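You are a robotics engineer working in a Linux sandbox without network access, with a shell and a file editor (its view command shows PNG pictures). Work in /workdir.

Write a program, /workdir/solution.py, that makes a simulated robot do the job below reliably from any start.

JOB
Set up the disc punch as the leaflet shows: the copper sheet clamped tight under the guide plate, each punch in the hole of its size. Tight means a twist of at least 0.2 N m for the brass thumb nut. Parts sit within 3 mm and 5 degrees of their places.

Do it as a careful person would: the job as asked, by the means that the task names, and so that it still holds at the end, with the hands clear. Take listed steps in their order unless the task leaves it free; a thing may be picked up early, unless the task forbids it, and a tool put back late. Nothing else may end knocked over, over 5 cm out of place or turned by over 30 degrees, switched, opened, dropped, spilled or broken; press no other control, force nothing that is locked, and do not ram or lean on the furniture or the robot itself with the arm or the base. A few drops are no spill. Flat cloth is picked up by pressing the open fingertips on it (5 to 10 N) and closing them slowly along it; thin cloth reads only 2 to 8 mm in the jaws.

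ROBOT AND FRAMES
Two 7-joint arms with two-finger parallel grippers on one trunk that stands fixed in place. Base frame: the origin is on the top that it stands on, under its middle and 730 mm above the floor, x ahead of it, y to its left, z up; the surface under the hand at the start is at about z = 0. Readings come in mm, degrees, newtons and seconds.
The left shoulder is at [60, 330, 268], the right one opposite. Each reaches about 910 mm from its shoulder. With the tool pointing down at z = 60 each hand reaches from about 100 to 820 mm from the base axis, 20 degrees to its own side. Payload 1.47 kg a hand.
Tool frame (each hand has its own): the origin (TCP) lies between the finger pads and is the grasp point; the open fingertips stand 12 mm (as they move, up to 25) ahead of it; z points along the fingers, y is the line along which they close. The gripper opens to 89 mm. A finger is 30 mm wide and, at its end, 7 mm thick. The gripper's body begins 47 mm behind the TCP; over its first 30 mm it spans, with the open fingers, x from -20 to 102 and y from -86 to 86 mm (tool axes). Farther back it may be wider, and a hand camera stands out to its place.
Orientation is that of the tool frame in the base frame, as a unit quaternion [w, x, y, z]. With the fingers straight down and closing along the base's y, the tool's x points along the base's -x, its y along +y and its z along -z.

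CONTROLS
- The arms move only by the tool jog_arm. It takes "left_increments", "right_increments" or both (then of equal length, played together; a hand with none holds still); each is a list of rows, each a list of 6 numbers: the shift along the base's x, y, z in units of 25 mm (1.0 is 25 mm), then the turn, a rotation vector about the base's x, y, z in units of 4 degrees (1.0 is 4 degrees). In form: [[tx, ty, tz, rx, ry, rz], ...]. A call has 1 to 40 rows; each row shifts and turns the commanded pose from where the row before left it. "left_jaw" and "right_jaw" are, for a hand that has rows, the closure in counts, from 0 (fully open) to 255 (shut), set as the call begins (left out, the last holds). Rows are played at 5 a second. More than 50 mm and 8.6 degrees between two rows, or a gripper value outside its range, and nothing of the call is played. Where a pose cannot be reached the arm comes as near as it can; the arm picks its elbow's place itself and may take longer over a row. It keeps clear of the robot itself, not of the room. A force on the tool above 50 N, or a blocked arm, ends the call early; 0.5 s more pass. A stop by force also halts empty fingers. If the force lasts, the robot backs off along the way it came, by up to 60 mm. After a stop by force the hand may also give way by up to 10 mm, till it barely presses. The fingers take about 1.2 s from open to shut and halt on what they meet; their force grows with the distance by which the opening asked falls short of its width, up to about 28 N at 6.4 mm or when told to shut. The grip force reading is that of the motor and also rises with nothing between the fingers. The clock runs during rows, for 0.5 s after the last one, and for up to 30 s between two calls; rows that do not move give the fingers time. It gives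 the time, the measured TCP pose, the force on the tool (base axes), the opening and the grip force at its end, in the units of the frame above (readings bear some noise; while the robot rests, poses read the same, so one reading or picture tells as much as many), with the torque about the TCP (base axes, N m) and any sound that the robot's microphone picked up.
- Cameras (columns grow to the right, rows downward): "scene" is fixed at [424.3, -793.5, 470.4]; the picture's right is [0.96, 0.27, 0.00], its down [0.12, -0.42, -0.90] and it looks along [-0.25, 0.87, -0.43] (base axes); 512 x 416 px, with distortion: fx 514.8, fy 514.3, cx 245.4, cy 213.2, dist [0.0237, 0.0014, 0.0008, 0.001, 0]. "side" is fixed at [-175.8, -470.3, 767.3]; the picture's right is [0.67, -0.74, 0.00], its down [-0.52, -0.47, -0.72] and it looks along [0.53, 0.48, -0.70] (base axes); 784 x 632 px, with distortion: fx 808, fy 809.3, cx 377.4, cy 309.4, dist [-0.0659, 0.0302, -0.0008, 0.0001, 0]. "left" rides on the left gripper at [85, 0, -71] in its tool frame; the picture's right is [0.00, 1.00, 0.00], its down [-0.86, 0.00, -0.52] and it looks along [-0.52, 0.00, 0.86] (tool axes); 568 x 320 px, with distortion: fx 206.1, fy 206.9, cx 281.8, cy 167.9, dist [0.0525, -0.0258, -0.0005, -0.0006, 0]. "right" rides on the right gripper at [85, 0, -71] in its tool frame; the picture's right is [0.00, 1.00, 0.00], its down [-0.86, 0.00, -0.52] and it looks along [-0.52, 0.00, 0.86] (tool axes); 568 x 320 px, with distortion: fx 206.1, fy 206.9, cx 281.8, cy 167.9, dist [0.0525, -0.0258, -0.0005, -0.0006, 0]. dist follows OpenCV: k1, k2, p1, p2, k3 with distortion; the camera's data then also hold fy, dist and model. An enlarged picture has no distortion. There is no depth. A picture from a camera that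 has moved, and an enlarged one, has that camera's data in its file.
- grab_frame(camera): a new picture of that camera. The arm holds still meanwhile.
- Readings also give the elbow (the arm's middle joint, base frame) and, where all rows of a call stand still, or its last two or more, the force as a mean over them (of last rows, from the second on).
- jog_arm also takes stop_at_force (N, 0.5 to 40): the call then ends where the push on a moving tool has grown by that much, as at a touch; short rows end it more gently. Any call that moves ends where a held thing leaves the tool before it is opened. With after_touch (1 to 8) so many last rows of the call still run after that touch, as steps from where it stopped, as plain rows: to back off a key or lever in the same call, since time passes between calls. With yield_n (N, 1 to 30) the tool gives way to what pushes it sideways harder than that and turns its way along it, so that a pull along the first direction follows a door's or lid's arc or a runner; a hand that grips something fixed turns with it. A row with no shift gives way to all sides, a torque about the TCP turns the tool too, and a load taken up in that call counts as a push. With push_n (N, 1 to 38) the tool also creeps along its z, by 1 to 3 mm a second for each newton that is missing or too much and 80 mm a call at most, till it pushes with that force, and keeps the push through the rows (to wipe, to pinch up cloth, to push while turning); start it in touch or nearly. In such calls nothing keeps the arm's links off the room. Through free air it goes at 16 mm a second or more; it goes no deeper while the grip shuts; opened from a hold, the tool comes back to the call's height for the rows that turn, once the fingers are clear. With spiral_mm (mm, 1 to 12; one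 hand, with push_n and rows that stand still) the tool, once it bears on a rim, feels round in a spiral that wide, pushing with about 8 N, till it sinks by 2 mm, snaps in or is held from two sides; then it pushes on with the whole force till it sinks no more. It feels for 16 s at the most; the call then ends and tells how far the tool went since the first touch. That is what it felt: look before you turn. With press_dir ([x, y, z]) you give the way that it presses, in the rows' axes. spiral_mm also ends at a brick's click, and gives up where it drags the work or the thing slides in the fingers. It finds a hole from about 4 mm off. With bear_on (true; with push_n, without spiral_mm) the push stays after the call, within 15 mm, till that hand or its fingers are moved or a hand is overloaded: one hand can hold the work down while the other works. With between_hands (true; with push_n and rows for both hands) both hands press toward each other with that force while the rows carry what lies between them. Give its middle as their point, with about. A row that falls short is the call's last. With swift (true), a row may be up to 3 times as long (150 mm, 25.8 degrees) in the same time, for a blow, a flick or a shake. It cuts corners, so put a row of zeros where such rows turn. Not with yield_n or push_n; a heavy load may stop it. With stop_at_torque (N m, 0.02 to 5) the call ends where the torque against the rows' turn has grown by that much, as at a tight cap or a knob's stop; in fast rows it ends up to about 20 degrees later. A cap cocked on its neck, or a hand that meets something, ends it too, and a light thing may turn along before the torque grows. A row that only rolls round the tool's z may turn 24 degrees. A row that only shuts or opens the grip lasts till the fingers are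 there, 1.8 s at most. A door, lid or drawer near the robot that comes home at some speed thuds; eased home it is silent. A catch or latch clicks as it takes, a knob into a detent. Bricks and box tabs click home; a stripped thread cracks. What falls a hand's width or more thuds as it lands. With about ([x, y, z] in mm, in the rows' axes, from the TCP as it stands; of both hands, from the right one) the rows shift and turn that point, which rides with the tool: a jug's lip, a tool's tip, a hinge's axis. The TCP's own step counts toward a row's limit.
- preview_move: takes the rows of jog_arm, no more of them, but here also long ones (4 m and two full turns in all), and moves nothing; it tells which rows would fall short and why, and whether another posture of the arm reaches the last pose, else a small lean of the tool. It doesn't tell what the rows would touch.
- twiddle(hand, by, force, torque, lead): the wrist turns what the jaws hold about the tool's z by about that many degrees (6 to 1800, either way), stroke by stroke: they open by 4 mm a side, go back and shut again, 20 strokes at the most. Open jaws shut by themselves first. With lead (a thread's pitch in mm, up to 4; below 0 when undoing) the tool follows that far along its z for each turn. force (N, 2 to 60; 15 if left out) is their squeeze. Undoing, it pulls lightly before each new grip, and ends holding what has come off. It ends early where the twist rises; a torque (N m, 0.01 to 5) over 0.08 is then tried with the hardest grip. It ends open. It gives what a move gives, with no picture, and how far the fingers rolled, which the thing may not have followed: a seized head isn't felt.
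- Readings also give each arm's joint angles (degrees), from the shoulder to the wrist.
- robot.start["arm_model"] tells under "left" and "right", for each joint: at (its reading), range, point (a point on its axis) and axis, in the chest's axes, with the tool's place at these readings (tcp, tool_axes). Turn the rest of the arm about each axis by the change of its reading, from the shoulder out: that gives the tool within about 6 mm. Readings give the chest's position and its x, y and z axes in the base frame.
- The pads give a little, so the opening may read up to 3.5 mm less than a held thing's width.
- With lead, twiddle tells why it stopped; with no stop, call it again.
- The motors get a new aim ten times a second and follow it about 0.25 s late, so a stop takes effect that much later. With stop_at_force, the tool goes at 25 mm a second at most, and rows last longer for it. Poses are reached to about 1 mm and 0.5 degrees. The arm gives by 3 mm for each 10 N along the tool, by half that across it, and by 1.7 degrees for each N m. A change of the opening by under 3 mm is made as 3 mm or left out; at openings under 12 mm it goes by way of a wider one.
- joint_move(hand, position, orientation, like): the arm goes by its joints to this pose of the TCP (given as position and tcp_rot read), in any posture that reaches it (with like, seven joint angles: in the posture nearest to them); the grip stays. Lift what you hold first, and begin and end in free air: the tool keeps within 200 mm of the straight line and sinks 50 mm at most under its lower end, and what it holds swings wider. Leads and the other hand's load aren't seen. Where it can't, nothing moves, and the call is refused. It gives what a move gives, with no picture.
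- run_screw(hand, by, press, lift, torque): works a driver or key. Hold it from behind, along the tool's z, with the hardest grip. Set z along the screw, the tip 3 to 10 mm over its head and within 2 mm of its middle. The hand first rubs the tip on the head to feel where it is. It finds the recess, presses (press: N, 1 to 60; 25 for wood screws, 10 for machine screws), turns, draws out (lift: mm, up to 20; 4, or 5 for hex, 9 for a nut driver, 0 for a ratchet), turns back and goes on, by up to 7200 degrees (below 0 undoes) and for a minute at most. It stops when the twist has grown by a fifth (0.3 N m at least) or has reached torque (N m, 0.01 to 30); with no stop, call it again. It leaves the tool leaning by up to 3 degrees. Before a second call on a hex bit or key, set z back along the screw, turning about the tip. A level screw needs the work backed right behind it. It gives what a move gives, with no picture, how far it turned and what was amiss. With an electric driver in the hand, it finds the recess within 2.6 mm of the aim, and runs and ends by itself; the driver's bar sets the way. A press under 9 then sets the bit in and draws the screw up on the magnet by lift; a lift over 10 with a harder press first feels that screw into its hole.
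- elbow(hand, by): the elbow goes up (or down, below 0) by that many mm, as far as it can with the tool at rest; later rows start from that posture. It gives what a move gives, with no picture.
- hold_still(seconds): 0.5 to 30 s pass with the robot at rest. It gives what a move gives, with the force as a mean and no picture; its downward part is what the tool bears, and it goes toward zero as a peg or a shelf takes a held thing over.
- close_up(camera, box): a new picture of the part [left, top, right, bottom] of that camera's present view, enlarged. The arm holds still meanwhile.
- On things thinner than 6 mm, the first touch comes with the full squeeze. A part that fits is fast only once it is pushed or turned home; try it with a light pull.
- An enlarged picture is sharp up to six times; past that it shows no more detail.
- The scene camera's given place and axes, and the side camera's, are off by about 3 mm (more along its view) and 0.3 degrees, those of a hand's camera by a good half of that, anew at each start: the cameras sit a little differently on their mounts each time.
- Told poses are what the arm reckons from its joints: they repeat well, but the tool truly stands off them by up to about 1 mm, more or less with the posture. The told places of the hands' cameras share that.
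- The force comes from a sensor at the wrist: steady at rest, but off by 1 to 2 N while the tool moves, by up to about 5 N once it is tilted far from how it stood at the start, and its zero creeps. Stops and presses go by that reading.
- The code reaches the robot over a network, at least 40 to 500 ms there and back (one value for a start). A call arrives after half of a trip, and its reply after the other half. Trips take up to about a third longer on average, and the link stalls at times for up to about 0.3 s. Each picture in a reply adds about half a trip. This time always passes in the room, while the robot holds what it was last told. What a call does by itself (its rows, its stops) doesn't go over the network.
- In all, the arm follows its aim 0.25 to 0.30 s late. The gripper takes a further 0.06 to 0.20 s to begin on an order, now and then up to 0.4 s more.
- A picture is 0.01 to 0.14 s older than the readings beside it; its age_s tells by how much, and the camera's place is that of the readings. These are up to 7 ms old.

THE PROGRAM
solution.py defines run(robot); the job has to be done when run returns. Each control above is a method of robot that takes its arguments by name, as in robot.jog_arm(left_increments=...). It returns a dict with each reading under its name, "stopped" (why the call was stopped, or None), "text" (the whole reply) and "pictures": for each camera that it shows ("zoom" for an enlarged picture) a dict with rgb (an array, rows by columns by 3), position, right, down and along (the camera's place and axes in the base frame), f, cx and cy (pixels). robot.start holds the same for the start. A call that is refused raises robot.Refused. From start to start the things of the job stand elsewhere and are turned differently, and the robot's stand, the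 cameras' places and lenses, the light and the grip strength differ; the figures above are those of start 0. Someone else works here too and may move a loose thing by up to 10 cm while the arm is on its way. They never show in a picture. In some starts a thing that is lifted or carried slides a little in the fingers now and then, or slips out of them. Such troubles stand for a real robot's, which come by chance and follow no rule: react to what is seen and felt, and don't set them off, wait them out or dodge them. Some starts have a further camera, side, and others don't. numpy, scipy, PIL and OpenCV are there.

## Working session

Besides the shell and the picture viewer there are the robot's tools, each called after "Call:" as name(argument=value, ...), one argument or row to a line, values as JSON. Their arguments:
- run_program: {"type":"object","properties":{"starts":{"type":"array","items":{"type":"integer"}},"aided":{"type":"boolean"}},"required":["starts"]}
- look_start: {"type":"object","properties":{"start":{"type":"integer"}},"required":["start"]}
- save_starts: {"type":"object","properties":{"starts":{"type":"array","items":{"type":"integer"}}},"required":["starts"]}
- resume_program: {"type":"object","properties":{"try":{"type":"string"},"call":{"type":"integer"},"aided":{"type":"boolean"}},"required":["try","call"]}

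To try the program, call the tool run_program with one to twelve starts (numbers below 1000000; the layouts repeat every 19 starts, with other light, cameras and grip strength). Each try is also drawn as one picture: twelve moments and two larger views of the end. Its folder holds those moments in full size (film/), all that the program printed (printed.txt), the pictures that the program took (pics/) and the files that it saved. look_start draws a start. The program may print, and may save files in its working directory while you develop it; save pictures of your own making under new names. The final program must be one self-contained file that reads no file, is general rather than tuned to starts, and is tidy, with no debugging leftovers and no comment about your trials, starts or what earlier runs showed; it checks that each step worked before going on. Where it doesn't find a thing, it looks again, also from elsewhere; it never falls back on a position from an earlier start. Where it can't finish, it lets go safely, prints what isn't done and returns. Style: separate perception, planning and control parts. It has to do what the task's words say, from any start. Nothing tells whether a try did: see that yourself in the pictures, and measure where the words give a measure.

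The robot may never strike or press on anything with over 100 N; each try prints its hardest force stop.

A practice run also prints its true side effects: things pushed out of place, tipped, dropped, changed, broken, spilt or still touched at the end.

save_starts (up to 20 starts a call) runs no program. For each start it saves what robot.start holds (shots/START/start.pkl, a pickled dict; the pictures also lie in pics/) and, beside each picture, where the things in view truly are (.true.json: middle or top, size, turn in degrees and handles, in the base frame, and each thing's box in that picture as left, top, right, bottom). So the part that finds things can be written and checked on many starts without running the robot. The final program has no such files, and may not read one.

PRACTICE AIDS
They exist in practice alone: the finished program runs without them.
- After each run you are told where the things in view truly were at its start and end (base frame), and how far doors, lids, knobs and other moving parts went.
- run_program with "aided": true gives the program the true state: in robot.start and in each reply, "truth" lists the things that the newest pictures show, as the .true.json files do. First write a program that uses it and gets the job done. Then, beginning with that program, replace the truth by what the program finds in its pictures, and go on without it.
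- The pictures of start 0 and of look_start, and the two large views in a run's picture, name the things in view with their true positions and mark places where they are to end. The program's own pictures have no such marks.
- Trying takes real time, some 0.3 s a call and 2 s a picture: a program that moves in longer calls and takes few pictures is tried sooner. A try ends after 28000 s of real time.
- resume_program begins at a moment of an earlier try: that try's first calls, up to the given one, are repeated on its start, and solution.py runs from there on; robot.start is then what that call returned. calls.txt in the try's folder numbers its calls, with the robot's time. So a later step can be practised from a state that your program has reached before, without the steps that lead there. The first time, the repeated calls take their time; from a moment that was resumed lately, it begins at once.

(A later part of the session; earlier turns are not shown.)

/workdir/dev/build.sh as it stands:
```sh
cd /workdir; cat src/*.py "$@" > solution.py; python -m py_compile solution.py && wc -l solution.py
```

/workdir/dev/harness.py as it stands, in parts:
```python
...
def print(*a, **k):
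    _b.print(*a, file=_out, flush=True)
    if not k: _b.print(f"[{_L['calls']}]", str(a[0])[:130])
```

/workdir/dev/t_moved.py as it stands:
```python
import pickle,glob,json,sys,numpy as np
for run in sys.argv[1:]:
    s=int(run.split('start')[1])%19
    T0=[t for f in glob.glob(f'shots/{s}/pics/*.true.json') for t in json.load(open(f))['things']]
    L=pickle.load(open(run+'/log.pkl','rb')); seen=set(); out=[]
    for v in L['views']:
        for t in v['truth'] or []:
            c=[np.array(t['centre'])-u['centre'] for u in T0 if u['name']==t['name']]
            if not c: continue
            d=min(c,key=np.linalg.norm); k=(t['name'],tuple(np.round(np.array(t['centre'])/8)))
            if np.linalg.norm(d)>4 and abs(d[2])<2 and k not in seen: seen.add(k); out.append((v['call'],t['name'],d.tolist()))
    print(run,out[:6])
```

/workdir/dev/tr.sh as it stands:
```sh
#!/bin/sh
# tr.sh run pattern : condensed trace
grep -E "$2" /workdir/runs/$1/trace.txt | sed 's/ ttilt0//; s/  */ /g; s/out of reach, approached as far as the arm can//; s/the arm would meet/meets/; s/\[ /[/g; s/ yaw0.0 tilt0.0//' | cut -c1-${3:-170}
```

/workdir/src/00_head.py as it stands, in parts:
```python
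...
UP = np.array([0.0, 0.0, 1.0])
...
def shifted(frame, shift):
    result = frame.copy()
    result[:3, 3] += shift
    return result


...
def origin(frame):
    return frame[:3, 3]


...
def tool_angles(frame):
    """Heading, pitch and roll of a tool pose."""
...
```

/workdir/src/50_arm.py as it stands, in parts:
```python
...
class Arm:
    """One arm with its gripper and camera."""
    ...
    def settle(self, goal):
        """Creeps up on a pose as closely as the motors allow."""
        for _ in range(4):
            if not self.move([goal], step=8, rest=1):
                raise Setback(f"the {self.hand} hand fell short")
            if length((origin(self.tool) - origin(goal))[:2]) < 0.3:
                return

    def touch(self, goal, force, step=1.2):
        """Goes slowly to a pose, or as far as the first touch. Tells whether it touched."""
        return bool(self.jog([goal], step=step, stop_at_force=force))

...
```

```bash
cd /workdir && cat src/40_plan.py
```

```text
# ======================================================================================
# Planning
# ======================================================================================

SHOULDERS = {"left": np.array([60.0, 330.0, 268.0]), "right": np.array([60.0, -330.0, 268.0])}
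SIDES = {"left": 1, "right": -1}
UPPER_ARM, FOREARM, WRIST_OFFSET, TOOL_LENGTH = 298.0, 351.0, 76.0, 247.0
FINGER_HALF_WIDTH, FULL_OPENING = 15.0, 88.8
PICK_HOVER, PLACE_HOVER, CARRY_HEIGHT = 55.0, 30.0, 78.0
RELEASE_PLAY, STEEP_PITCH = 5.0, 55
SAG = 12.0  # room left under a load in case it sinks in the fingers


@dataclass
class Scene:
    """What is known of the table."""

    die: Part
    leaflet: np.ndarray
    holders: dict = field(default_factory=dict)
    loose: list = field(default_factory=list)
    fitted: list = field(default_factory=list)

    def note_holders(self):
        """The rest and the stand are known by the parts that they hold."""
        slabs = [part for part in self.loose if isinstance(part.shape, Slab)]
        if len(slabs) == 2 and REST not in self.holders:
            middle = (slabs[0].top + slabs[1].top) / 2
            frame = level((*middle[:2], 0), yaw_of(slabs[1].pose))
            self.holders[REST] = [Part(REST, frame @ pose(REST.height * UP))] + [
                Part(REST_BAR, frame @ pose((x, y, REST_BAR.height))) for x in (-36, 36) for y in (-50, 50)]
        row = sorted((part.top for part in self.loose if part.shape.width < 15), key=lambda top: -top[1])
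        if len(row) == 3 and length(row[2] - row[0]) < 80:
            frame = level((*row[1][:2], STAND.height), bearing(row[2] - row[0]))
            self.holders[STAND] = [Part(STAND, frame @ pose((-18, 24, 0)))]

    def surroundings(self):
        lean = np.degrees(np.arctan2(LEAFLET_DEPTH, LEAFLET_HEIGHT))
        slope = np.hypot(LEAFLET_DEPTH, LEAFLET_HEIGHT)
        leaflet = self.leaflet @ pose(turn=(-lean, 0, 0)) @ pose((0, 100, slope / 2))
        wall = apply(self.leaflet, (0, LEAFLET_DEPTH, 0))[0]
        solids = [Solid(leaflet, (LEAFLET_WIDTH / 2 + 5, 103, slope / 2)),
                  Solid(pose((wall + 500, 0, 0)), (500, 2000, 2000)),
                  Solid(pose(), (50, 50, 120), round=True)]
        for shoulder in SHOULDERS.values():
            foot = pose(shoulder * [1, 1, 0])
            solids.append(Solid(foot, (62, 62, 330), round=True))
        return solids

    def things(self, without=None):
        base = Part(DIE_BASE, shifted(self.die.pose, (DIE_BASE.height - DIE.height) * UP))
        parts = [self.die, base, *itertools.chain(*self.holders.values()), *self.loose, *self.fitted]
        stud = np.array([STUD_WIDTH, STUD_WIDTH, STUD_HEIGHT]) / 2
        return ([part.solid for part in parts if part is not without]
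                + [Solid(self.die.pose @ pose((*at, stud[2])), stud, round=True) for at in STUDS])

    def obstacles(self, without=None):
        return self.surroundings() + self.things(without)


@dataclass
class Load:
    """A part in the fingers, with its pose in the tool's frame."""

    shape: object
    grip: np.ndarray

    @classmethod
    def taken(cls, part, tool):
        """Closing fingers centre a part and square it to their pads."""
        grip = inverse(tool) @ part.pose
        square = pose(origin(grip) * [1, 0, 1], (0, bearing(grip[[2, 0], 2]), 0))
        if isinstance(part.shape, Slab):
            square = square @ level((0, 0, 0), 90 * round(yaw_of(inverse(square) @ grip) / 90))
        return cls(part.shape, square)

    def at(self, tool):
        return Part(self.shape, tool @ self.grip)

    @property
    def points(self):
        solid = self.at(np.eye(4)).solid
        return apply(solid.pose, block(*zip(-solid.half, solid.half), spacing=8))


def finger_reach(opening):
    """How far the fingertips stand ahead of the TCP."""
    return np.interp(opening, [0, 8, 23, 33, 47, 61, 75, 89],
                     [24.2, 25.0, 25.3, 24.7, 23.3, 20.9, 17.3, 12.3])


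def block(*ranges, spacing):
    """Points on the faces of a box."""
    axes = [np.linspace(low, high, int(np.ceil((high - low) / spacing)) + 1) for low, high in ranges]
    points = np.stack(np.meshgrid(*axes), axis=-1).reshape(-1, 3)
    return points[((points == points[0]) | (points == points[-1])).any(axis=1)]


@cache
def gripper_points(opening):
    """Points on the gripper in the tool's frame, each with the room that it should be given."""
    tip, gap = finger_reach(opening), opening / 2
    pieces = [(block((-15, 15), (gap, gap + 7), (tip - 40, tip), spacing=5), 0),            # finger
              (block((-8, 8), (gap + 7, gap + 15), (tip - 40, tip - 12), spacing=5), 0),    # its rib
              (block((-18, 18), (gap, gap + 42), (-77, tip - 45), spacing=14), 5),          # links
              (block((-38, 38), (0, 60), (-150, -52), spacing=25), 8),                      # body
              (block((68, 112), (0, 18), (-108, -60), spacing=12), 7),                      # camera
              (block((-62, 80), (0, 25), (-155, -102), spacing=28), 10)]                    # its mount
    half = np.vstack([np.c_[points, np.full(len(points), room)] for points, room in pieces])
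    return np.vstack([half, half * [1, -1, 1, 1]])


def finger_solids(tool, opening):
    return [Solid(tool @ pose((0, side * (opening / 2 + 9), finger_reach(opening) - 45)), (16, 9, 45))
            for side in (1, -1)]


class Posture:
    """How an arm stands, with its elbow up, when the tool is at a pose."""

    def __init__(self, hand, tool):
        shoulder, axis = SHOULDERS[hand], tool[:3, 2]
        self.flange = origin(tool) - TOOL_LENGTH * axis
        self.elbow = shoulder + UPPER_ARM * UP
        for _ in range(4):
            back = self.elbow - self.flange
            offset = unit(back - (back @ axis) * axis)
            self.wrist = self.flange + WRIST_OFFSET * offset
            out = self.wrist - shoulder
            self.stretch = length(out)
            cosine = (UPPER_ARM ** 2 + self.stretch ** 2 - FOREARM ** 2) / (2 * UPPER_ARM * self.stretch)
            rise = np.arctan2(out[2], length(out[:2])) + np.arccos(np.clip(cosine, -1, 1))
            self.elbow = shoulder + UPPER_ARM * (np.cos(rise) * direction(bearing(out)) + np.sin(rise) * UP)
        self.twist = bearing(-offset @ tool[:3, :2])
        forearm = self.wrist - self.elbow
        self.bend = bearing((forearm @ axis, -forearm @ offset))
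        self.from_other_arm = length((self.flange - shoulder * [1, -1, 1])[:2])

    @property
    def possible(self):
        return (95 < self.stretch < 635 and abs(self.twist) < 162 and self.bend > 15
                and self.from_other_arm > 195)

    @property
    def strain(self):
        return ((self.twist / 130) ** 4 + max(0, self.stretch - 450) / 100
                + max(0, 150 - self.stretch) / 40 + max(0, 250 - self.from_other_arm) / 10)

    @property
    def points(self):
        """The wrist and the forearm as balls."""
        centres = [self.flange, *np.linspace(self.wrist, (self.wrist + self.elbow) / 2, 3)]
        return np.c_[centres, np.full(4, 62.0)]


def clearance(solids, tool, opening, load=None):
    """The least distance between the gripper, with what it holds, and the solids."""
    local = gripper_points(round(opening))
    if load:
        local = np.vstack([local, np.pad(load.points, ((0, 0), (0, 1)))])
    points, middle = apply(tool, local[:, :3]), apply(tool, (20, 0, -45))
    near = [solid for solid in solids if solid.distance(middle) < 190]
    return min(((solid.distance(points) - local[:, 3]).min() for solid in near), default=40.0)


def arm_is_clear(scene, posture):
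    leaflet, wall = scene.surroundings()[:2]
    centres, radii = posture.points[:, :3], posture.points[:, 3]
    return (np.minimum.reduce([leaflet.distance(centres), wall.distance(centres), centres[:, 2] - 65])
            > radii).all()


def above(tool, rise):
    """The pose that lies higher by rise; beyond the first 25 mm a leaning tool also draws back."""
    return shifted(tool, rise * UP - np.clip(rise - 25, 0, 90) * tool[:3, 2] * [1, 1, 0])


def awkwardness(scene, solids, hand, tool, opening):
    """A cost for working at a pose; infinite where the arm can't be there."""
    postures = Posture(hand, tool), Posture(hand, above(tool, PICK_HOVER))
    if not all(posture.possible and arm_is_clear(scene, posture) for posture in postures):
        return np.inf
    local = gripper_points(round(opening))
    points = apply(tool, local[:, :3])
    room = clearance(solids, tool, opening)
    if room < 0.5 or (points[:, 2] < local[:, 3]).any():
        return np.inf
    from_pedestal = length((points - SHOULDERS[hand])[:, :2]).min()
    return postures[0].strain + 8 / (1 + min(room, 20)) + max(0, 85 - from_pedestal) / 2


def arm_coordinates(hand, tool):
    """Reach and swing about the shoulder, height, the heading relative to the swing, pitch, roll."""
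    offset = origin(tool) - SHOULDERS[hand]
    heading, pitch, roll = tool_angles(tool)
    swing = bearing(offset)
    return np.array([length(offset[:2]), swing, tool[2, 3], (heading - swing) % 360, pitch, roll])


def arm_pose(hand, reach, swing, height, turn=180.0, pitch=0.0, roll=0.0):
    at = SHOULDERS[hand] * [1, 1, 0] + reach * direction(swing) + height * UP
    return tool_pose(at, swing + turn, pitch, roll)


def sweep(hand, start, end, tuck=0.0):
    """Poses between two sets of arm coordinates. The wrist never passes its stop on the way."""
    change = np.abs(np.array(end) - start)
    way = length([change[0], np.radians(change[1]) * max(start[0], end[0]), change[2]])
    count = int(max(way + tuck, 3 * change[3:].max()) / 22) + 2
    rows = np.linspace(start, end, count)
    bulge = min(max(0, 260 - (start[0] + end[0]) / 2), way / 3) - tuck
    rows[:, 0] += bulge * np.sin(np.linspace(0, np.pi, count))
    return [arm_pose(hand, *row) for row in rows]


def plan_route(scene, hand, start, goal, opening, load):
    """The lowest clear way from one pose to another, or None."""
    solids = scene.obstacles()
    lowest = max(min(start[2, 3], goal[2, 3]),
                 CARRY_HEIGHT + start[2, 3] - load.at(start).bottom if load else 135)
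    for tuck, height in itertools.product((0, 90), lowest + np.array([0, 15, 30, 50, 80, 130, 220])):
        ends = [above(tool, max(0, height - tool[2, 3])) for tool in (start, goal)]
        poses = sweep(hand, *(arm_coordinates(hand, tool) for tool in ends), tuck)
        postures = [Posture(hand, tool) for tool in poses]
        if (np.abs(np.diff([posture.twist for posture in postures])) > 90).any():
            continue
        if all(arm_is_clear(scene, posture) and clearance(solids, shifted(tool, -SAG * UP), opening, load) > 8
               for tool, posture in zip(poses[1:-1], postures[1:-1])):
            return poses + [goal]
    return None


def grip_pose(point, low, width, heading, pitch, aside=0.0):
    """The pose with the pads on the vertical through a point and their lowest corner at height low."""
    tool, tip = tool_pose((0, 0, 0), heading, pitch), finger_reach(width)
    corner = -FINGER_HALF_WIDTH * np.sign(pitch)
    contact = apply(tool, (corner * min(1, abs(pitch) / 55) + aside, 0, tip))
    return shifted(tool, (*(np.array(point[:2]) - contact[:2]), low - apply(tool, (corner, 0, tip))[2]))


def grasps(part, pitch):
    """Ways to take a part, as (cost, tool poses that all hold it alike)."""
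    shape = part.shape
    if isinstance(shape, Slab):
        bites = (9.3, 6.5, 4.5) if shape is PLATE else (8.0, 4.5, 0.0)
        for bite, aside, heading in itertools.product(bites, (0, -14, 14), (0, 180)):
            yield (30 / (bite + 2) + abs(aside) / 3,
                   [part.pose @ grip_pose((aside, 0), -bite, shape.width, heading, pitch)])
    elif 8 < tilt_of(part.pose) < 172:
        depths = (NUT.head / 2,) if shape is NUT else (18, 6, 32, 48)
        for (cost, depth), bite in itertools.product(enumerate(depths), (9, 4)):
            point = apply(part.pose, -depth * UP)
            low = max(point[2] - bite, part.bottom + 0.8)
            for heading in bearing(part.pose[:, 2]) + np.array([0, 180]):
                yield cost + 8 / bite, [grip_pose(point, low, shape.width, heading, pitch)]
    else:
        outward = min((part.top - shoulder for shoulder in SHOULDERS.values()), key=length)
        for bite, aside in itertools.product((14.5,) if shape is NUT else (28, 20, 12), (0, -7, 7)):
            yield (70 / bite + abs(aside) / 8,
                   [grip_pose(part.top, part.bottom + shape.height - bite, shape.width, heading, pitch, aside)
                    for heading in bearing(outward) + np.arange(0, 360, 15)])


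def placements(scene, hand, load, target, spins, without=None):
    """The tool poses that put a load at a pose turned by one of the spins: (cost, pose), best first."""
    solids, found = scene.obstacles(without), []
    for spin in spins:
        tool = level(origin(target), spin) @ shifted(target, -origin(target)) @ inverse(load.grip)
        if tool[2, 2] < -0.45:
            found.append((awkwardness(scene, solids, hand, tool, load.shape.width + RELEASE_PLAY), tool))
    return sorted((item for item in found if item[0] < np.inf), key=lambda item: item[0])


def free_spots(scene, hand, without=None):
    """Places on the table with much room about them, best first."""
    spots = np.array([(x, y, 8.0) for x in range(170, 431, 20) for y in range(-330, 191, 20)])
    room = np.min([solid.distance(spots) for solid in scene.obstacles(without)], axis=0)
    reach = length((spots - SHOULDERS[hand])[:, :2])
    order = np.argsort(np.abs(reach - 370) / 12 - np.minimum(room, 105))
    kept = []
    for index in order[(reach[order] > 240) & (reach[order] < 560)]:
        if all(length(spots[index] - spot) > 50 for spot, _ in kept):
            kept.append((spots[index], room[index]))
    return kept[:5]


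def lean(part, tool):
    """By how much the tool would have to lean to hold the part upright."""
    return 180 - tilt_of(inverse(tool) @ part.pose)


def can_be_raised(scene, solids, part):
    """Whether a hand can lean so far over the top of a lying part that it can stand it up."""
    _, (tool,) = min(itertools.islice(grasps(part, STEEP_PITCH), 2), key=lambda way: lean(part, way[1][0]))
    return any(awkwardness(scene, solids, hand, tool, FULL_OPENING) < 3 for hand in SHOULDERS)


def set_downs(scene, hand, load, lying, without=None):
    """Tool poses that leave a load on a free spot, upright or else on its side."""
    shape, solids = load.shape, scene.obstacles(without)
    for spot, room in free_spots(scene, hand, without):
        if room < length(load.at(np.eye(4)).solid.half) + 3:
            continue
        targets = [level((*spot[:2], shape.height))]
        if lying:
            targets = [pose((*spot[:2], shape.width / 2), (0, side, 0)) for side in (90, -90)]
        for target in targets:
            tools = (tool for _, tool in placements(scene, hand, load, target, range(0, 360, 15), without)
                     if not lying or can_be_raised(scene, solids, load.at(tool)))
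            yield from itertools.islice(tools, 3)


def onward_cost(scene, hand, part, tool, seat):
    """What it takes to bring a part to its seat once it is held like this."""
    load = Load.taken(part, tool)
    if tilt_of(part.pose) < 30:
        direct = placements(scene, hand, load, seat, symmetries(part.shape), part)
        if direct:
            return direct[0][0]
    angle = lean(part, tool)
    if angle < 58 and next(set_downs(scene, hand, load, False, part), None) is not None:
        return 12 + angle / 10
    return 30 + abs(angle - 90) / 10 if angle < 148 else np.inf


def plan_picks(scene, part, seat):
    """(hand, tool pose, opening) for taking a part, best first."""
    solids = scene.obstacles(part)
    if tilt_of(part.pose) < 8 or isinstance(part.shape, Slab):
        tiers = (0,), (-15, 15, -25, 25), (-35, 40)
    else:
        tiers = ((0, -15, 15, -35, 30, 45, STEEP_PITCH),)
    for pitches, play in itertools.product(tiers, (18, 6)):
        options = {hand: [] for hand in SHOULDERS}
        for hand, pitch in itertools.product(SHOULDERS, pitches):
            for cost, tools in grasps(part, pitch):
                costs = np.array([awkwardness(scene, solids, hand, tool, part.shape.width + play)
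                                  for tool in tools])
                if costs.min() < np.inf:
                    costs += cost + abs(pitch) / 10 + onward_cost(scene, hand, part, tools[0], seat)
                    options[hand] += [(costs[i], hand, tools[i]) for i in np.argsort(costs)[:4]]
        shortlist = [option for each in options.values()
                     for option in sorted(each, key=lambda option: option[0])[:5 * len(pitches)]]
        for cost, hand, tool in sorted(shortlist, key=lambda option: option[0]):
            if cost < np.inf:
                yield hand, tool, part.shape.width + play


def lookout(hand, x, y, height):
    """A pose high over the table with the camera over (x, y), looking to the hand's own side."""
    side = SIDES[hand]
    coordinates = arm_coordinates(hand, tool_pose((x, y + 85 * side, height), 90 * side))
    coordinates[0] = np.clip(coordinates[0], 250, 620)
    return arm_pose(hand, *coordinates)


def survey_stations(hand, attempt):
    """Poses from which a hand sees its half of the table; each attempt has other ones."""
    first, last = (150, -170) if hand == "left" else (-380, 20)
    near, far, slide = ((250, 400, 0), (400, 190, 40), (330, 410, -40))[attempt % 3]
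    rows = np.arange(first, last - SIDES[hand], -80 * SIDES[hand]) + slide * SIDES[hand]
    return [lookout(hand, x, y, 330) for x, y in zip(itertools.cycle((near, far)), rows)]


def inspection_stations(hand, point):
    """Three poses that show a point from well apart."""
    x, back = np.clip(point[0], 250, 340), -SIDES[hand]
    if abs(point[1] - SHOULDERS[hand][1]) < 220:
        x = 350
    return [lookout(hand, x + dx, point[1] + back * dy, 290)
            for dx, dy in ((-70, 40), (70, 40), (0, 190))]
```

```bash
cd /workdir && cat src/60_job.py; cat dev/harness.py
```

```text
@dataclass(frozen=True)
class Step:
    """A part, and where the middle of its top comes when it is put on, in the die's frame."""

    shape: object
    place: tuple


CLAMPED = SHEET.height + PLATE.height
NUT_ENTRY, NUT_TRAVEL = 8.2, 7.5
STEPS = (Step(SHEET, (0, 0, SHEET.height)),
         Step(PLATE, (0, 0, CLAMPED)),
         *(Step(NUT, (*at, CLAMPED + NUT.height + NUT_TRAVEL)) for at in STUDS),
         *(Step(PUNCHES[size], (*at, CLAMPED - PLATE.height + Punch.height)) for size, at in HOLES.items()))
PLATE_STEP = STEPS[1]
NUT_STEPS = tuple(step for step in STEPS if step.shape is NUT)
TIGHTENING_TORQUES = (0.3, 0.27, 0.24)
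SETBACKS_ALLOWED = 14


def field_of_view(shape):
    return shape.length / 2 + 20 if isinstance(shape, Slab) else shape.height / 2 + 28


class Job:
    def __init__(self, robot):
        self.arms = {hand: Arm(robot, hand) for hand in SHOULDERS}
        self.arm = self.arms["left"]
        self.scene = None
        self.die_seen_by = {}
        self.done = {}
        self.tight = False
        self.scenery = []

    # ---- Getting about

    def use(self, hand):
        """Makes a hand the working one; the other waits at its parking pose."""
        if hand != self.arm.hand:
            self.withdraw()
            self.arm = self.arms[hand]

    def withdraw(self):
        if length(origin(self.arm.tool) - origin(self.arm.park)) > 20:
            if not self.travel(self.arm.park):
                raise Unfinished(f"the {self.arm.hand} arm finds no way out")
            self.arm.square_up()

    def travel(self, goal, then=(), opening=None, margin=0.0):
        """Goes to a pose if that, and the poses to come after it, can be reached."""
        arm = self.arm
        arm.raise_elbow()
        if self.scene:
            widest = max(arm.opening, opening or 0)
            route = plan_route(self.scene, arm.hand, arm.tool, goal, widest, arm.load)
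        else:
            route = sweep(arm.hand, arm_coordinates(arm.hand, arm.tool), arm_coordinates(arm.hand, goal))
        return bool(route) and arm.reaches(route, then, margin) and arm.move(route, rest=1, opening=opening)

    def both_hands(self):
        for hand in sorted(self.arms, key=lambda hand: hand != self.arm.hand):
            self.use(hand)
            yield hand

    # ---- Looking

    def survey(self, attempt):
        return [self.arm.look_over_table() for hand in self.both_hands()
                for station in survey_stations(hand, attempt)
                if self.travel(station, opening=FULL_OPENING)]

    def get_bearings(self):
        for arm in self.arms.values():
            arm.stand_by()
        for attempt in range(3):
            views = self.survey(attempt)
            die = find_die(views)
            leaflet = find_leaflet(views, die) if die else None
            if leaflet is not None:
                break
        else:
            raise Unfinished("the die and its leaflet can't be found")
        self.scene = Scene(die, leaflet)
        for _ in self.both_hands():
            self.calibrate()
        self.count_parts(views)

    def calibrate(self):
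        """Finds the die, and how the hand's camera truly sits, from views on three sides."""
        arm, die, views = self.arm, self.scene.die, []
        swing = bearing(die.top - SHOULDERS[arm.hand])
        for turn in sorted((60, 180, 300), key=lambda turn: abs(turn - 180 - 3 * arm.twist)):
            if self.travel(tool_pose(die.top + 25 * direction(swing + turn) + 125 * UP, swing + turn)):
                views.append(arm.look(die.top, 80))
        start = np.mean([searched([view], DIE, die.pose, lattice((9, 9, 0), 1.5), 1.5).pose for view in views], axis=0)
        frame, error = fit(views, DIE.outline, start, freedom(yaw=2, mount=2), (7, *WIDE_REACH))
        arm.camera.mount = arm.camera.mount @ error
        if len(views) < 2 or agreement(views, DIE.outline, frame) < 0.6:
            raise Unfinished(f"the {arm.hand} camera doesn't show the die clearly")
        self.die_seen_by[arm.hand] = die.pose = frame

    def inspect(self, guess):
        """Looks closely at a guess from three sides. Gives the part that is there, or None."""
        if abs(guess.top[1] + 70) > 110:
            self.use("left" if guess.top[1] > 0 else "right")
        radius = field_of_view(guess.shape) + 10
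        views = [self.arm.look(guess.top, radius) for station in inspection_stations(self.arm.hand, guess.top)
                 if self.travel(station, opening=FULL_OPENING)]
        return identify(views, guess) if len(views) > 1 else None

    def missing(self):
        wanted = Counter(step.shape for step in STEPS if step not in self.done)
        return wanted - Counter(part.shape for part in self.scene.loose)

    def is_new(self, part):
        """Whether a find is neither part of the surroundings nor something known already."""
        known = [self.scene.die, *self.scene.loose, *self.scene.fitted]
        if isinstance(part.shape, Slab):
            twins = [other for other in known if other.shape in (part.shape, DIE if part.shape is PLATE else None)]
            taken = any(length(other.top - part.top) < 7 for other in twins)
        else:
            taken = any(other.solid.distance(part.top) < 3 for other in known if other.shape in kin(part.shape))
        return not taken and all(solid.distance(part.top) > 6 for solid in self.scene.surroundings())

    def count_parts(self, views):
        """Lists the loose parts that a survey shows, and looks closer for those that it lacks."""
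        scene = self.scene
        scene.loose = []
        for shape in (SHEET, PLATE):
            if shape in self.missing():
                guesses = slab_guesses(views, shape, [REST_BAR.height + shape.height])
                scene.loose += [guess for guess in guesses if guess.quality > 0.8 and self.is_new(guess)][:1]
        for shape, heights in ((NUT, [13]), (PUNCHES[16], [53, 58])):
            guesses = [guess for guess in round_guesses(views, shape, heights) if self.is_new(guess)]
            for part in ranked(identify_upright(views, guess) for guess in guesses[:45]):
                if part.quality > SURE and part.shape in self.missing() and self.is_new(part):
                    scene.loose.append(part)
        scene.note_holders()
        for shape in list(self.missing()):
            for guess in itertools.islice(filter(self.is_new, self.suspects(views, shape)), 5):
                if shape not in self.missing():
                    break
                part = self.inspect(guess)
                if part and self.is_new(part):
                    scene.loose.append(part)
                else:
                    self.scenery.append(guess.top)
        if not self.missing() and not self.scenery:
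            self.scenery = [guess.top for shape in (NUT, PUNCHES[16])
                            for guess in self.suspects(views, shape) if self.is_new(guess)]

    def suspects(self, views, shape):
        """Places where a part may lie that has fallen: those that are new and in the open first."""
        if isinstance(shape, Slab):
            return slab_guesses(views, shape, shape.height + np.arange(0, 50, 9))
        solids = self.scene.obstacles()

        def doubt(guess):
            old = any(length((guess.top - spot) * [1, 1, 0.4]) < 12 for spot in self.scenery)
            buried = min(solid.distance(guess.top - lump(shape)[1] * UP) for solid in solids) < 2
            far = max(0, length(guess.top - self.scene.die.top) - 250)
            return 0.4 * old + 0.2 * buried + far / 600 - guess.quality

        return sorted(round_guesses(views, shape, np.arange(3, 100, 5.0)), key=doubt)

    def locate(self, shape, look_afresh):
        """The loose part of a shape, as it lies now."""
        for attempt in range(0 if look_afresh else -1, 3):
            if attempt >= 0:
                self.count_parts(self.survey(attempt))
            guesses = [part for part in self.scene.loose if part.shape == shape]
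            if guesses:
                guess = min(guesses, key=lambda part: length(part.top - self.scene.die.top))
                part = self.inspect(guess)
                self.scene.loose.remove(guess)
                if part:
                    self.scene.loose.append(part)
                    if part.shape == shape:
                        return part
        raise Unfinished(f"the {shape.name} can't be found")

    # ---- Handling

    def seat(self, step):
        return self.die_seen_by[self.arm.hand] @ pose(step.place)

    def is_seated(self, part, step):
        offset = inverse(self.seat(step)) @ part.pose
        turned = min(abs(wrapped(yaw_of(offset) - spin)) for spin in symmetries(part.shape))
        sunk = NUT_TRAVEL if part.shape is NUT else 0
        return (length(origin(offset)[:2]) < 2.2 and -2.5 - sunk < offset[2, 3] < 2.5
                and tilt_of(offset) < 4 and (turned < 3 or not isinstance(part.shape, Slab)))

    def approach(self, part, step):
        """Goes over the best grasp that is in reach, and gives it."""
        for margin in (7, 3):
            for hand, grasp, opening in plan_picks(self.scene, part, self.seat(step)):
                self.use(hand)
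                self.arm.set_opening(opening)
                if self.travel(above(grasp, PICK_HOVER), [above(grasp, 25), grasp], margin=margin):
                    return grasp
        raise Unfinished(f"neither hand can get at the {part.shape.name}")

    def pick(self, part, step):
        grasp = self.approach(part, step)
        arm = self.arm
        seen = follow_up(arm.look(part.middle, field_of_view(part.shape) - 12), part)
        if seen.quality < SURE - 0.08:
            raise Setback(f"the {part.shape.name} is no longer where it was")
        if isinstance(part.shape, Slab) or tilt_of(part.pose) > 45:
            grasp = seen.pose @ inverse(part.pose) @ grasp
        else:
            grasp = shifted(grasp, seen.top - part.top)
        arm.settle(shifted(grasp, 28 * UP))
        flush = apply(inverse(seen.pose) @ grasp, finger_reach(part.shape.width) * UP)[2] > -2
        if part.shape is SHEET and flush:
            arm.touch(shifted(grasp, -8 * UP), force=4, step=0.8)
        else:
            arm.touch(grasp, force=4, step=2.5)
        if arm.tool[2, 3] > grasp[2, 3] + 3:
            raise Setback(f"the fingers met something on their way round the {part.shape.name}")
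        arm.grip(Load.taken(seen, arm.tool))
        self.scene.loose.remove(part)
        arm.rise(PLACE_HOVER, step=8)

    def check_grip(self):
        """Sees how the load lies in the fingers now. Tells whether it has slid."""
        arm, load = self.arm, self.arm.load
        view = arm.look(load.at(arm.tool).middle, field_of_view(load.shape) - 14)
        seen = grip_seen(view, load.shape, load.grip)
        change, load.grip = inverse(load.grip) @ seen.pose, shifted(seen.pose, (0, -seen.pose[1, 3], 0))
        return length(origin(change)) > 2.5 or length(turn_of(change)) > 2

    def bring(self, choices):
        """Carries the load over the first tool pose in reach. Gives that pose, or None."""
        arm = self.arm
        for _ in range(4):
            for tool in itertools.islice(choices(), 12):
                rise = PLACE_HOVER + (10 if isinstance(arm.load.shape, Slab) else 0)
                if self.travel(shifted(tool, rise * UP), [tool]):
                    break
            else:
                return None
            target = tool @ arm.load.grip
            if not self.check_grip():
                break
        return target @ inverse(arm.load.grip)

    def set_down(self):
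        """Leaves the load on a free spot of the table, upright if the grip allows it."""
        arm = self.arm
        tool = self.bring(lambda: itertools.chain(*(
            itertools.islice(set_downs(self.scene, arm.hand, arm.load, lying), 6) for lying in (False, True))))
        if tool is None:
            raise Unfinished(f"there is no room to put the {arm.load.shape.name} down")
        arm.move([shifted(tool, 12 * UP)], step=8)
        arm.touch(shifted(tool, -8 * UP), force=3)
        self.scene.loose.append(arm.load.at(arm.tool))
        arm.release()
        arm.rise(PICK_HOVER)

    def lower_into_seat(self, tool):
        """Lowers the load to a tool pose, feeling for the hole or stud. Tells whether it got there."""
        arm, shape = self.arm, self.arm.load.shape
        entry = STUD_HEIGHT if isinstance(shape, Slab) else NUT_ENTRY if shape is NUT else PLATE.height

        def gap():
            return arm.tool[2, 3] - tool[2, 3]

        arm.settle(shifted(tool, (entry + 6) * UP))
        arm.touch(shifted(arm.tool, -(gap() + 4) * UP), force=3 if shape is SHEET else 7)
        if shape is SHEET:
            return gap() < 5
        if 1.8 < gap() < entry - 2.5:
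            arm.jog([], rest=10, push_n=10, yield_n=2, press_dir=[0, 0, -1])
        for _ in range(2):
            if gap() > 2.5:
                arm.jog([], rest=3, push_n=10, spiral_mm=4, press_dir=[0, 0, -1])
        return gap() < entry - 5

    def seat_error(self):
        """How far off the die shows from the working pose, where the arm errs in its own way."""
        arm, scene = self.arm, self.scene
        work = Part(DIE, self.die_seen_by[arm.hand])
        if PLATE_STEP in self.done:
            work = Part(PLATE, self.seat(PLATE_STEP))
        screens = [part.solid for part in (*scene.fitted, *scene.loose, arm.load.at(arm.tool))
                   if part.top[2] > work.top[2] + 3 or part.shape is SHEET and work.shape is DIE]
        view = arm.look(work.top, 62)
        return work_seen(view, work, screens + finger_solids(arm.tool, arm.opening)) @ inverse(work.pose)

    def put_on(self, step):
        """Puts the load in its place. Tells whether this grip allowed it."""
        arm = self.arm

        def choices():
            return (tool for _, tool in
                    placements(self.scene, arm.hand, arm.load, self.seat(step), symmetries(step.shape)))

        for _ in range(3):
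            tool = self.bring(choices)
            if tool is None:
                return False
            if self.lower_into_seat(self.seat_error() @ tool):
                arm.release()
                arm.rise(PICK_HOVER)
                return True
            arm.move([shifted(arm.tool, 20 * UP)], step=5)
        return False

    def look_at_seat(self, step, expected):
        """The part as it sits near an expected pose, or None if it isn't properly in its place."""
        guess = Part(step.shape, expected)
        view = self.arm.look(guess.middle, field_of_view(step.shape) - 12)
        part = fitted([view], step.shape, expected, freedom(xy=1, z=2, yaw=2), (2.5, 2, 1, 0.6))
        return part if part.quality > 0.3 and self.is_seated(part, step) else None

    def install(self, step, look_afresh):
        for _ in range(6):
            part = self.locate(step.shape, look_afresh)
            look_afresh = False
            if self.is_seated(part, step):
                self.scene.loose.remove(part)
                break
            self.pick(part, step)
            if self.put_on(step):
                part = self.look_at_seat(step, self.seat(step))
                if not part:
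                    raise Setback(f"the {step.shape.name} doesn't show in its place")
                break
            self.set_down()
        else:
            raise Setback(f"no grip on the {step.shape.name} lets it be put in its place")
        self.done[step] = part
        self.scene.fitted.append(part)

    # ---- The nuts

    def turn_nut(self, step, **limit):
        """Turns a nut till the twist rises. Gives the reason for the stop and the nut's height."""
        arm, nut = self.arm, self.done[step]
        top = np.r_[origin(self.seat(step))[:2], nut.top[2]]
        grasp = grip_pose(top, top[2] - 10.8, NUT.width, bearing(SHOULDERS[arm.hand] - top), 0)
        if not self.travel(above(grasp, 25), [grasp], NUT.width + 12):
            raise Setback("the nut on the stud is out of reach")
        arm.settle(above(grasp, 16))
        if arm.touch(shifted(arm.tool, -16 * UP), force=5, step=2.5):
            raise Setback("the fingers met something beside the nut")
        stop = next(filter(None, (arm.screw(**limit) for _ in range(1 if limit else 5))), "")
        arm.set_opening(NUT.width + 12)
        arm.rise(PICK_HOVER)
        arm.unwind()
        seen = self.look_at_seat(step, shifted(self.seat(step), -NUT_TRAVEL * UP))
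        if seen:
            nut.pose = seen.pose
        return stop, bool(seen) and nut.top[2] < self.seat(step)[2, 3] - NUT_TRAVEL + 1.5

    def tighten(self):
        """Runs both nuts down onto the plate, then tightens them in turn and the first once more."""
        for step in NUT_STEPS:
            if not any(self.turn_nut(step)[1] for _ in range(3)):
                raise Setback("a nut doesn't run down its stud")
        for step in (*NUT_STEPS, NUT_STEPS[0]):
            results = (self.turn_nut(step, torque=torque) for torque in TIGHTENING_TORQUES)
            if not any(down and "torque asked for" in stop for stop, down in results):
                raise Setback("a nut doesn't get tight")
        self.tight = True

    # ---- The whole job

    def work(self):
        self.get_bearings()
        for setbacks in range(SETBACKS_ALLOWED):
            try:
                look_afresh = setbacks > 0
                for step in STEPS:
                    if isinstance(step.shape, Punch) and not self.tight:
                        self.tighten()
                    if step not in self.done:
                        self.install(step, look_afresh)
                        look_afresh = False
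                return
            except Setback as setback:
                print(f"Setback: {setback}.")
                self.free_hand()
        raise Unfinished("there were too many setbacks")

    def free_hand(self):
        self.arm.jog([above(self.arm.tool, 25), above(self.arm.tool, PICK_HOVER)], step=8)
        if self.arm.load:
            self.set_down()

    def left_to_do(self):
        return ([f"put on the {step.shape.name}" for step in STEPS if step not in self.done]
                + ([] if self.tight else ["tighten the nuts"]))


def run(robot):
    job = Job(robot)
    try:
        job.work()
        job.withdraw()
        print("The disc punch is set up.")
    except (Setback, Unfinished, robot.Refused) as reason:
        print(f"Stopped, since {reason}. Not done: {', '.join(job.left_to_do())}.")


# ---------------- development harness ----------------
import pickle as _pk, time as _tm, traceback as _tb
np.set_printoptions(precision=1, suppress=True, linewidth=200)
_L = dict(t=0, truth=None, calls=0, views=[], events=[], job=None)
def _P(p): return 'None' if p is None else f"{p.shape.name} {p.top} yaw{yaw_of(p.pose):.1f} tilt{tilt_of(p.pose):.1f} q{p.quality:.2f}"
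def _T(T): return f"{origin(T)} h{tool_angles(T)[0]:.0f} p{tool_angles(T)[1]:.0f}"
def _say(*a): print(f"[{_L['calls']}|{_L['t']:.0f}]", *a, flush=True)
def _truth(shape, near):
    key = {10:'ten m',12:'twelve',14:'fourteen',16:'sixteen',19:'nineteen',22:'twenty-two',25:'twenty-five'}.get(shape.width) if isinstance(shape,Punch) else shape.name
    ts = [t for t in (_L['truth'] or []) if key in t['name']]
    return min(ts, key=lambda t: length(near - t['centre'])) if ts else None
def _err(p):
    t = p and _truth(p.shape, p.middle)
    return f"err{p.middle - t['centre']} ttilt{t.get('tilt',0)}" if t else ''
class _Robot:
    def __init__(s, r): s._r = r; s.start = r.start; s.Refused = r.Refused
    def __getattr__(s, n):
        f = getattr(s._r, n)
        def g(**k):
            r = f(**k); _L['calls'] += 1; _L['t'] = r.get('time', _L['t']); _L['truth'] = r.get('truth', _L['truth']); 
            if 'left_position' in r and n != 'preview_move': _L['prev'] = _L.get('last', r); _L['last'] = r
            if n == 'preview_move' and 'fall short' in r['text']: _say('  preview', r['text'][r['text'].index('fall short'):][10:130])
            if n in ('twiddle','elbow') or 'push_n' in k:
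                h = _L['job'].arm.hand
                _say(' ', n, {a:b for a,b in k.items() if a in('torque','spiral_mm')}, r[h+'_position'], (r['stopped'] or '').split('): ')[-1][:60], r.get('fingers rolled',''), r.get(f'the {h} tool went since the first touch',''))
            if n == 'jog_arm' and 'short' in r['text']: _say('  JOG', [l for l in r['text'].split('\n') if 'short' in l])
            snd = [l for l in r['text'].split('\n') if 'sound' in l or 'heard' in l]
            if snd: _say('  SOUND', snd)
            return r
        return g
def _wrap(owner, name, show):
    f = owner[name] if isinstance(owner, dict) else getattr(owner, name)
    def g(*a, **k):
        r = f(*a, **k); m = show(r, *a, **k)
        if m: _say(name, m)
        return r
    owner.__setitem__(name, g) if isinstance(owner, dict) else setattr(owner, name, g)
def _keep(r, v, picture, camera, tool):
    v.n = len(_L['views']); _L['views'].append(dict(rgb=cv2.imencode('.png',picture['rgb'])[1], f=picture['f'], cx=picture['cx'], cy=picture['cy'], tool=tool, hand=_L['job'].arm.hand, truth=_L['truth'], call=_L['calls']))
def _ev(kind, views, shape, frame, r):
    _L['events'].append((kind, [v.n for v in views], shape.name, frame.copy(), r and (r.shape.name, r.pose.copy(), r.quality)))
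    return f"#{len(_L['events'])-1} "
_G = globals()
_wrap(View, '__init__', _keep)
_wrap(_G, 'identify', lambda r, vs, g: _ev('identify', vs, g.shape, g.pose, r) + f"{g.top} -> {_P(r)} {_err(r)}")
_wrap(_G, 'follow_up', lambda r, v, p: _ev('follow', [v], p.shape, p.pose, r) + f"d{r.top - p.top} q{r.quality:.2f} {_err(r)}")
_wrap(_G, 'grip_seen', lambda r, v, s, g: _ev('grip', [v], s, g, r) + f"{origin(g)} d{r.top - origin(g)} turn{turn_of(r.pose @ inverse(g))[1]:.1f} q{r.quality:.2f} {_err(Part(s, v.tool @ r.pose))}")
_wrap(_G, 'work_seen', lambda r, v, w, s: _ev('work', [v], w.shape, w.pose, Part(w.shape, r)) + f"d{origin(r) - w.top} {yaw_of(r)-yaw_of(w.pose):.1f}")
_wrap(Job, 'calibrate', lambda r, j: f"{j.arm.hand} {_P(j.scene.die)} mount{origin(j.arm.camera.mount) - origin(HandCamera.NOMINAL)}")
_wrap(Job, 'count_parts', lambda r, j, vs: _ev('survey', vs, DIE, j.scene.die.pose, None) + ' '.join(f"{p.shape.name[:5]}:{p.quality:.2f}" for p in j.scene.loose) + f" missing {[s.name for s in j.missing()]}")
class _V: n = property(lambda s: len(_L['views']) - 1)
_wrap(Job, 'look_at_seat', lambda r, j, s, e: _ev('seat', [_V()], s.shape, e, r) + (f"d{r.top - origin(e)} q{r.quality:.2f}" if r else 'NONE') + ' exp' + _err(Part(s.shape, e)))
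_wrap(Arm, 'grip', lambda r, a, l, **k: f"{a.hand} {l.shape.name} {_T(a.tool)} w{a.opening} f{_L['last'][a.hand+'_grip_force']}")
_wrap(Job, 'lower_into_seat', lambda r, j, t: f"{r} {_T(j.arm.tool)} off{origin(j.arm.tool) - origin(t)}")
_wrap(Job, 'set_down', lambda r, j: _P(j.scene.loose[-1]))
_wrap(Arm, 'touch', lambda r, a, goal, force, **k: r and a.tool[2,3]-goal[2,3] > (6 if a.load else 1) and f"gap {a.tool[2,3]-goal[2,3]:.1f} {_L['last'][a.hand+'_wrist_force']} was {_L['prev'][a.hand+'_wrist_force']} {_L['last']['stopped'][:22]}")
def _plain(p): return (p.shape.name, p.pose.tolist())
_L['snaps'] = {}
def _snap(j):
    s = j.scene
    _L['snaps'][_L['calls']] = dict(die=_plain(s.die), leaflet=s.leaflet.tolist(), holders={k.name: [_plain(p) for p in v] for k, v in s.holders.items()},
        loose=[_plain(p) for p in s.loose], done={STEPS.index(k): _plain(v) for k, v in j.done.items()}, tight=j.tight, scenery=np.array(j.scenery).tolist(),
        mounts={h: a.camera.mount.tolist() for h, a in j.arms.items()}, seen={h: v.tolist() for h, v in j.die_seen_by.items()}, hand=j.arm.hand)
def _restore(j, d):
    SH = {s.name: s for s in (DIE, SHEET, PLATE, NUT, REST, REST_BAR, STAND, *PUNCHES.values())}
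    P = lambda t: Part(SH[t[0]], np.array(t[1]))
    j.done = {STEPS[k]: P(v) for k, v in d['done'].items()}
    j.scene = Scene(P(d['die']), np.array(d['leaflet']), {SH[k]: [P(p) for p in v] for k, v in d['holders'].items()}, [P(p) for p in d['loose']], list(j.done.values()))
    j.tight, j.scenery, j.arm = d['tight'], list(np.array(d['scenery'])), j.arms[d['hand']]
    for h, a in j.arms.items(): a.camera.mount = np.array(d['mounts'][h]); j.die_seen_by[h] = np.array(d['seen'][h])
_install = Job.install
def _inst(j, step, *a, **k):
    _L['job'].arm.robot.hold_still(seconds=0.5); _snap(j); _say('INSTALL', step.shape.name); return _install(j, step, *a, **k)
Job.install = _inst
_wrap(Job, '__init__', lambda r, j, robot: _L.update(job=j))
_run = run
SETBACKS_ALLOWED = 6
def run(robot):
    try: _run(_Robot(robot))
    except Exception: _tb.print_exc()
    j = _L['job']
    _pk.dump(dict(views=_L['views'], events=_L['events'], mounts={h: a.camera.mount for h, a in j.arms.items()}, leaflet=j.scene and j.scene.leaflet), open('log.pkl', 'wb'))
    print(f"cpu {_tm.process_time():.0f}s")
import builtins as _b
_out = open('trace.txt', 'w')
def print(*a, **k):
    _b.print(*a, file=_out, flush=True)
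    if not k: _b.print(f"[{_L['calls']}]", str(a[0])[:130])
```

```bash
cd /workdir && for s in 8 5 13; do echo == $s; dev/tr.sh 020_start$s 'touch|JOG|preview|Setback|elbow' 200 | head -24; done; cat dev/mkresume.py; python dev/t_moved.py runs/020_* | tail -30
```

```text
== 8
Setback: the fingers met something on their way round the copper sheet.
Setback: the fingers met something on their way round the copper sheet.
Setback: the fingers met something on their way round the copper sheet.
Setback: the fingers met something on their way round the copper sheet.
Setback: the fingers met something on their way round the copper sheet.
Setback: the fingers met something on their way round the copper sheet.
== 5
[63|116] elbow {} [442.5, -42.0, 151.0] 
[120|215] touch gap 13.3 [0.2, -0.2, -4.4] was [0.2, -0.4, -5.4] stopped in row 24 (lef
Setback: the fingers met something on their way round the thumb nut.
Setback: the fingers met something on their way round the thumb nut.
Setback: the fingers met something on their way round the thumb nut.
Setback: the fingers met something on their way round the thumb nut.
Setback: the fingers met something on their way round the thumb nut.
Setback: the fingers met something on their way round the thumb nut.
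== 13
[49|83] elbow {} [247.4, -163.9, 150.8] 
[63|116] elbow {} [291.9, -152.1, 152.6] 
[123|219] touch gap 14.4 [-0.1, 0.5, -4.8] was [-0.3, 0.2, -5.6] stopped in row 24 (lef
[177|313] preview : row 8 (row 8: meets the robot's body; short by 18.0 mm and 0.0 degrees; another posture of the arm reache
[178|313] preview : row 10 (row 10: meets the robot's body; short by 17.0 mm and 0.0 degrees; another posture of the arm reac
[179|313] preview : row 7, 8, 9, 10, 11, 12 (row 7: joint 4, 7 at its end (1 is at the shoulder); short by 4.0 mm and 1.0 degrees; another
Setback: the fingers met something on their way round the thumb nut.
[193|342] elbow {} [264.0, -474.5, 329.1] 
[241|418] preview : row 11 (row 11: meets the robot's body; short by 14.0 mm and 0.0 degrees; another posture of the arm reac
[245|429] JOG ["right hand : row 1 (row 1: meets the robot's body; short by 7.0 mm and 0.0 degrees)"]
Setback: the right hand fell short.
[251|443] elbow {} [263.5, -474.2, 330.1] 
[299|518] preview : row 11 (row 11: meets the robot's body; short by 14.0 mm and 0.0 degrees; another posture of the arm reac
[300|518] preview : row 14 (row 14: meets the robot's body; short by 16.0 mm and 0.0 degrees; another posture of the arm reac
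[301|518] preview : row 10, 11, 12, 13, 14, 15 (row 10: joint 4, 7 at its end (1 is at the shoulder); short by 6.0 mm and 0.0 degrees; ano
[302|518] preview : row 11 (row 11: meets the robot's body; short by 19.0 mm and 0.0 degrees; another posture of the arm reac
Setback: the fingers met something on their way round the thumb nut.
[316|551] elbow {} [263.7, -474.2, 329.3] 
[364|627] preview : row 11 (row 11: meets the robot's body; short by 10.0 mm and 0.0 degrees; another posture of the arm reac
[368|638] JOG ["right hand : row 1 (row 1: meets the robot's body; short by 8.0 mm and 0.0 degrees)"]
Setback: the right hand fell short.
[374|652] elbow {} [264.4, -474.1, 330.5] 
[422|728] preview : row 11 (row 11: meets the robot's body; short by 14.0 mm and 0.0 degrees; another posture of the arm reac
[423|728] preview : row 14 (row 14: meets the robot's body; short by 16.0 mm and 0.0 degrees; another posture of the arm reac
"""mkresume.py RUN CALL [extra.py]: builds solution.py that resumes from the snapshot at or before CALL"""
import pickle,sys,os
S=pickle.load(open(f'/workdir/runs/{sys.argv[1]}/log.pkl','rb'))['snaps']
c=max(k for k in S if k<=int(sys.argv[2])); print('snapshot at call',c)
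open('/workdir/dev/_resume.py','w').write(f"\n_SNAP={S[c]!r}\nJob.get_bearings=lambda j:_restore(j,_SNAP)\n")
os.system('sh /workdir/dev/build.sh dev/harness.py dev/_resume.py '+' '.join(sys.argv[3:]))
runs/020_start12 []
runs/020_start13 []
runs/020_start15 []
runs/020_start4 []
runs/020_start5 []
runs/020_start6 []
runs/020_start7 []
runs/020_start8 []
```

```bash
cd /workdir && ls runs/020_start8 && grep -n -m3 -B8 'met something' runs/020_start8/trace.txt | cut -c1-200; sed -n 76,92p runs/020_start8/calls.txt | cut -c1-400
```

```text
calls.txt
film
film.png
log.pkl
pics
printed.txt
solution.py
trace.txt
1-[51|86] calibrate right die [318.3 -48.5  26. ] yaw-89.8 tilt0.0 q0.66 mount[-1.3  3.9 -0.8]
2-[64|120] calibrate left die [317.5 -48.9  26. ] yaw-90.0 tilt0.0 q0.66 mount[ 0.3 -1.5 -2.1]
3-[64|120] count_parts #0 coppe:0.93 guide:0.88 thumb:0.80 thumb:0.79 19 mm:0.85 25 mm:0.81 22 mm:0.79 16 mm:0.78 12 mm:0.72 14 mm:0.71 10 mm:0.65 missing []
4-[65|126] INSTALL copper sheet
5-[74|139] identify #1 [209.3 194.1  17. ] -> copper sheet [209.8 194.1  17.2] yaw97.6 tilt0.0 q0.92 err[-0.2  0.1 -0.3] ttilt0
6-[78|145] follow_up #2 d[ 0.2  0.4 -0. ] q0.95 err[ 0.   0.5 -0.4] ttilt0
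7:Setback: the fingers met something on their way round the copper sheet.
8-[85|157] INSTALL copper sheet
9-[122|209] count_parts #3 coppe:0.95 guide:0.88 thumb:0.80 thumb:0.79 19 mm:0.86 25 mm:0.81 22 mm:0.80 16 mm:0.77 12 mm:0.72 14 mm:0.71 10 mm:0.65 missing []
10-[134|233] identify #4 [209.3 194.1  17. ] -> copper sheet [209.6 194.1  16.6] yaw97.6 tilt0.0 q0.89 err[-0.4  0.1 -0.9] ttilt0
11-[138|239] follow_up #5 d[0.3 0.3 0.2] q0.96 err[-0.1  0.3 -0.7] ttilt0
12:Setback: the fingers met something on their way round the copper sheet.
13-[145|251] INSTALL copper sheet
14-[182|302] count_parts #6 coppe:0.94 guide:0.88 thumb:0.80 thumb:0.80 19 mm:0.86 25 mm:0.81 22 mm:0.80 16 mm:0.79 12 mm:0.73 14 mm:0.68 10 mm:0.65 missing []
15-[194|326] identify #7 [209.3 194.1  17. ] -> copper sheet [209.7 194.1  16.7] yaw97.6 tilt0.0 q0.90 err[-0.3  0.1 -0.8] ttilt0
16-[198|332] follow_up #8 d[0.1 0.1 0.2] q0.97 err[-0.2  0.1 -0.6] ttilt0
17:Setback: the fingers met something on their way round the copper sheet.
76 141.2 s preview_move
77 144.9 s jog_arm
78 145.1 s close_up
79 146.9 s jog_arm
80 148.0 s jog_arm
81 149.3 s jog_arm
82 150.4 s jog_arm
83 153.5 s jog_arm
84 155.8 s jog_arm
85 157.0 s hold_still
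86 157.2 s preview_move
87 160.6 s jog_arm
88 160.8 s close_up
89 161.1 s preview_move
90 163.8 s jog_arm
91 163.9 s close_up
92 164.2 s preview_move
```

```bash
cd /workdir && sed -i 's/leaflet=j.scene and j.scene.leaflet), open/leaflet=j.scene and j.scene.leaflet, snaps=_L["snaps"]), open/' dev/harness.py && cat > dev/x1.py <<'E'

np.set_printoptions(precision=1, suppress=True, linewidth=200)
def run(robot):
    a = Arm(robot, 'left')
    class R:
        def __getattr__(s, n):
            def g(**k):
                r = getattr(robot, n)(**k)
                print(n, r['left_position'], r['left_joint angles'], r['left_elbow'], r['left_wrist_force'], r['stopped'])
                return r
            return g
    a.robot = R()
    print(origin(a.tool), tool_angles(a.tool), robot.start.get('left_joint angles'))
    g = shifted(a.tool, -55*UP)
    a.settle(shifted(g, 28*UP))
    print('goal', origin(g))
    print(a.touch(g, force=4, step=2.5))
    a.robot.hold_still(seconds=1)
    print(a.touch(g, force=4, step=2.5))
E
sh dev/build.sh dev/x1.py
```

```text
1683 solution.py
```

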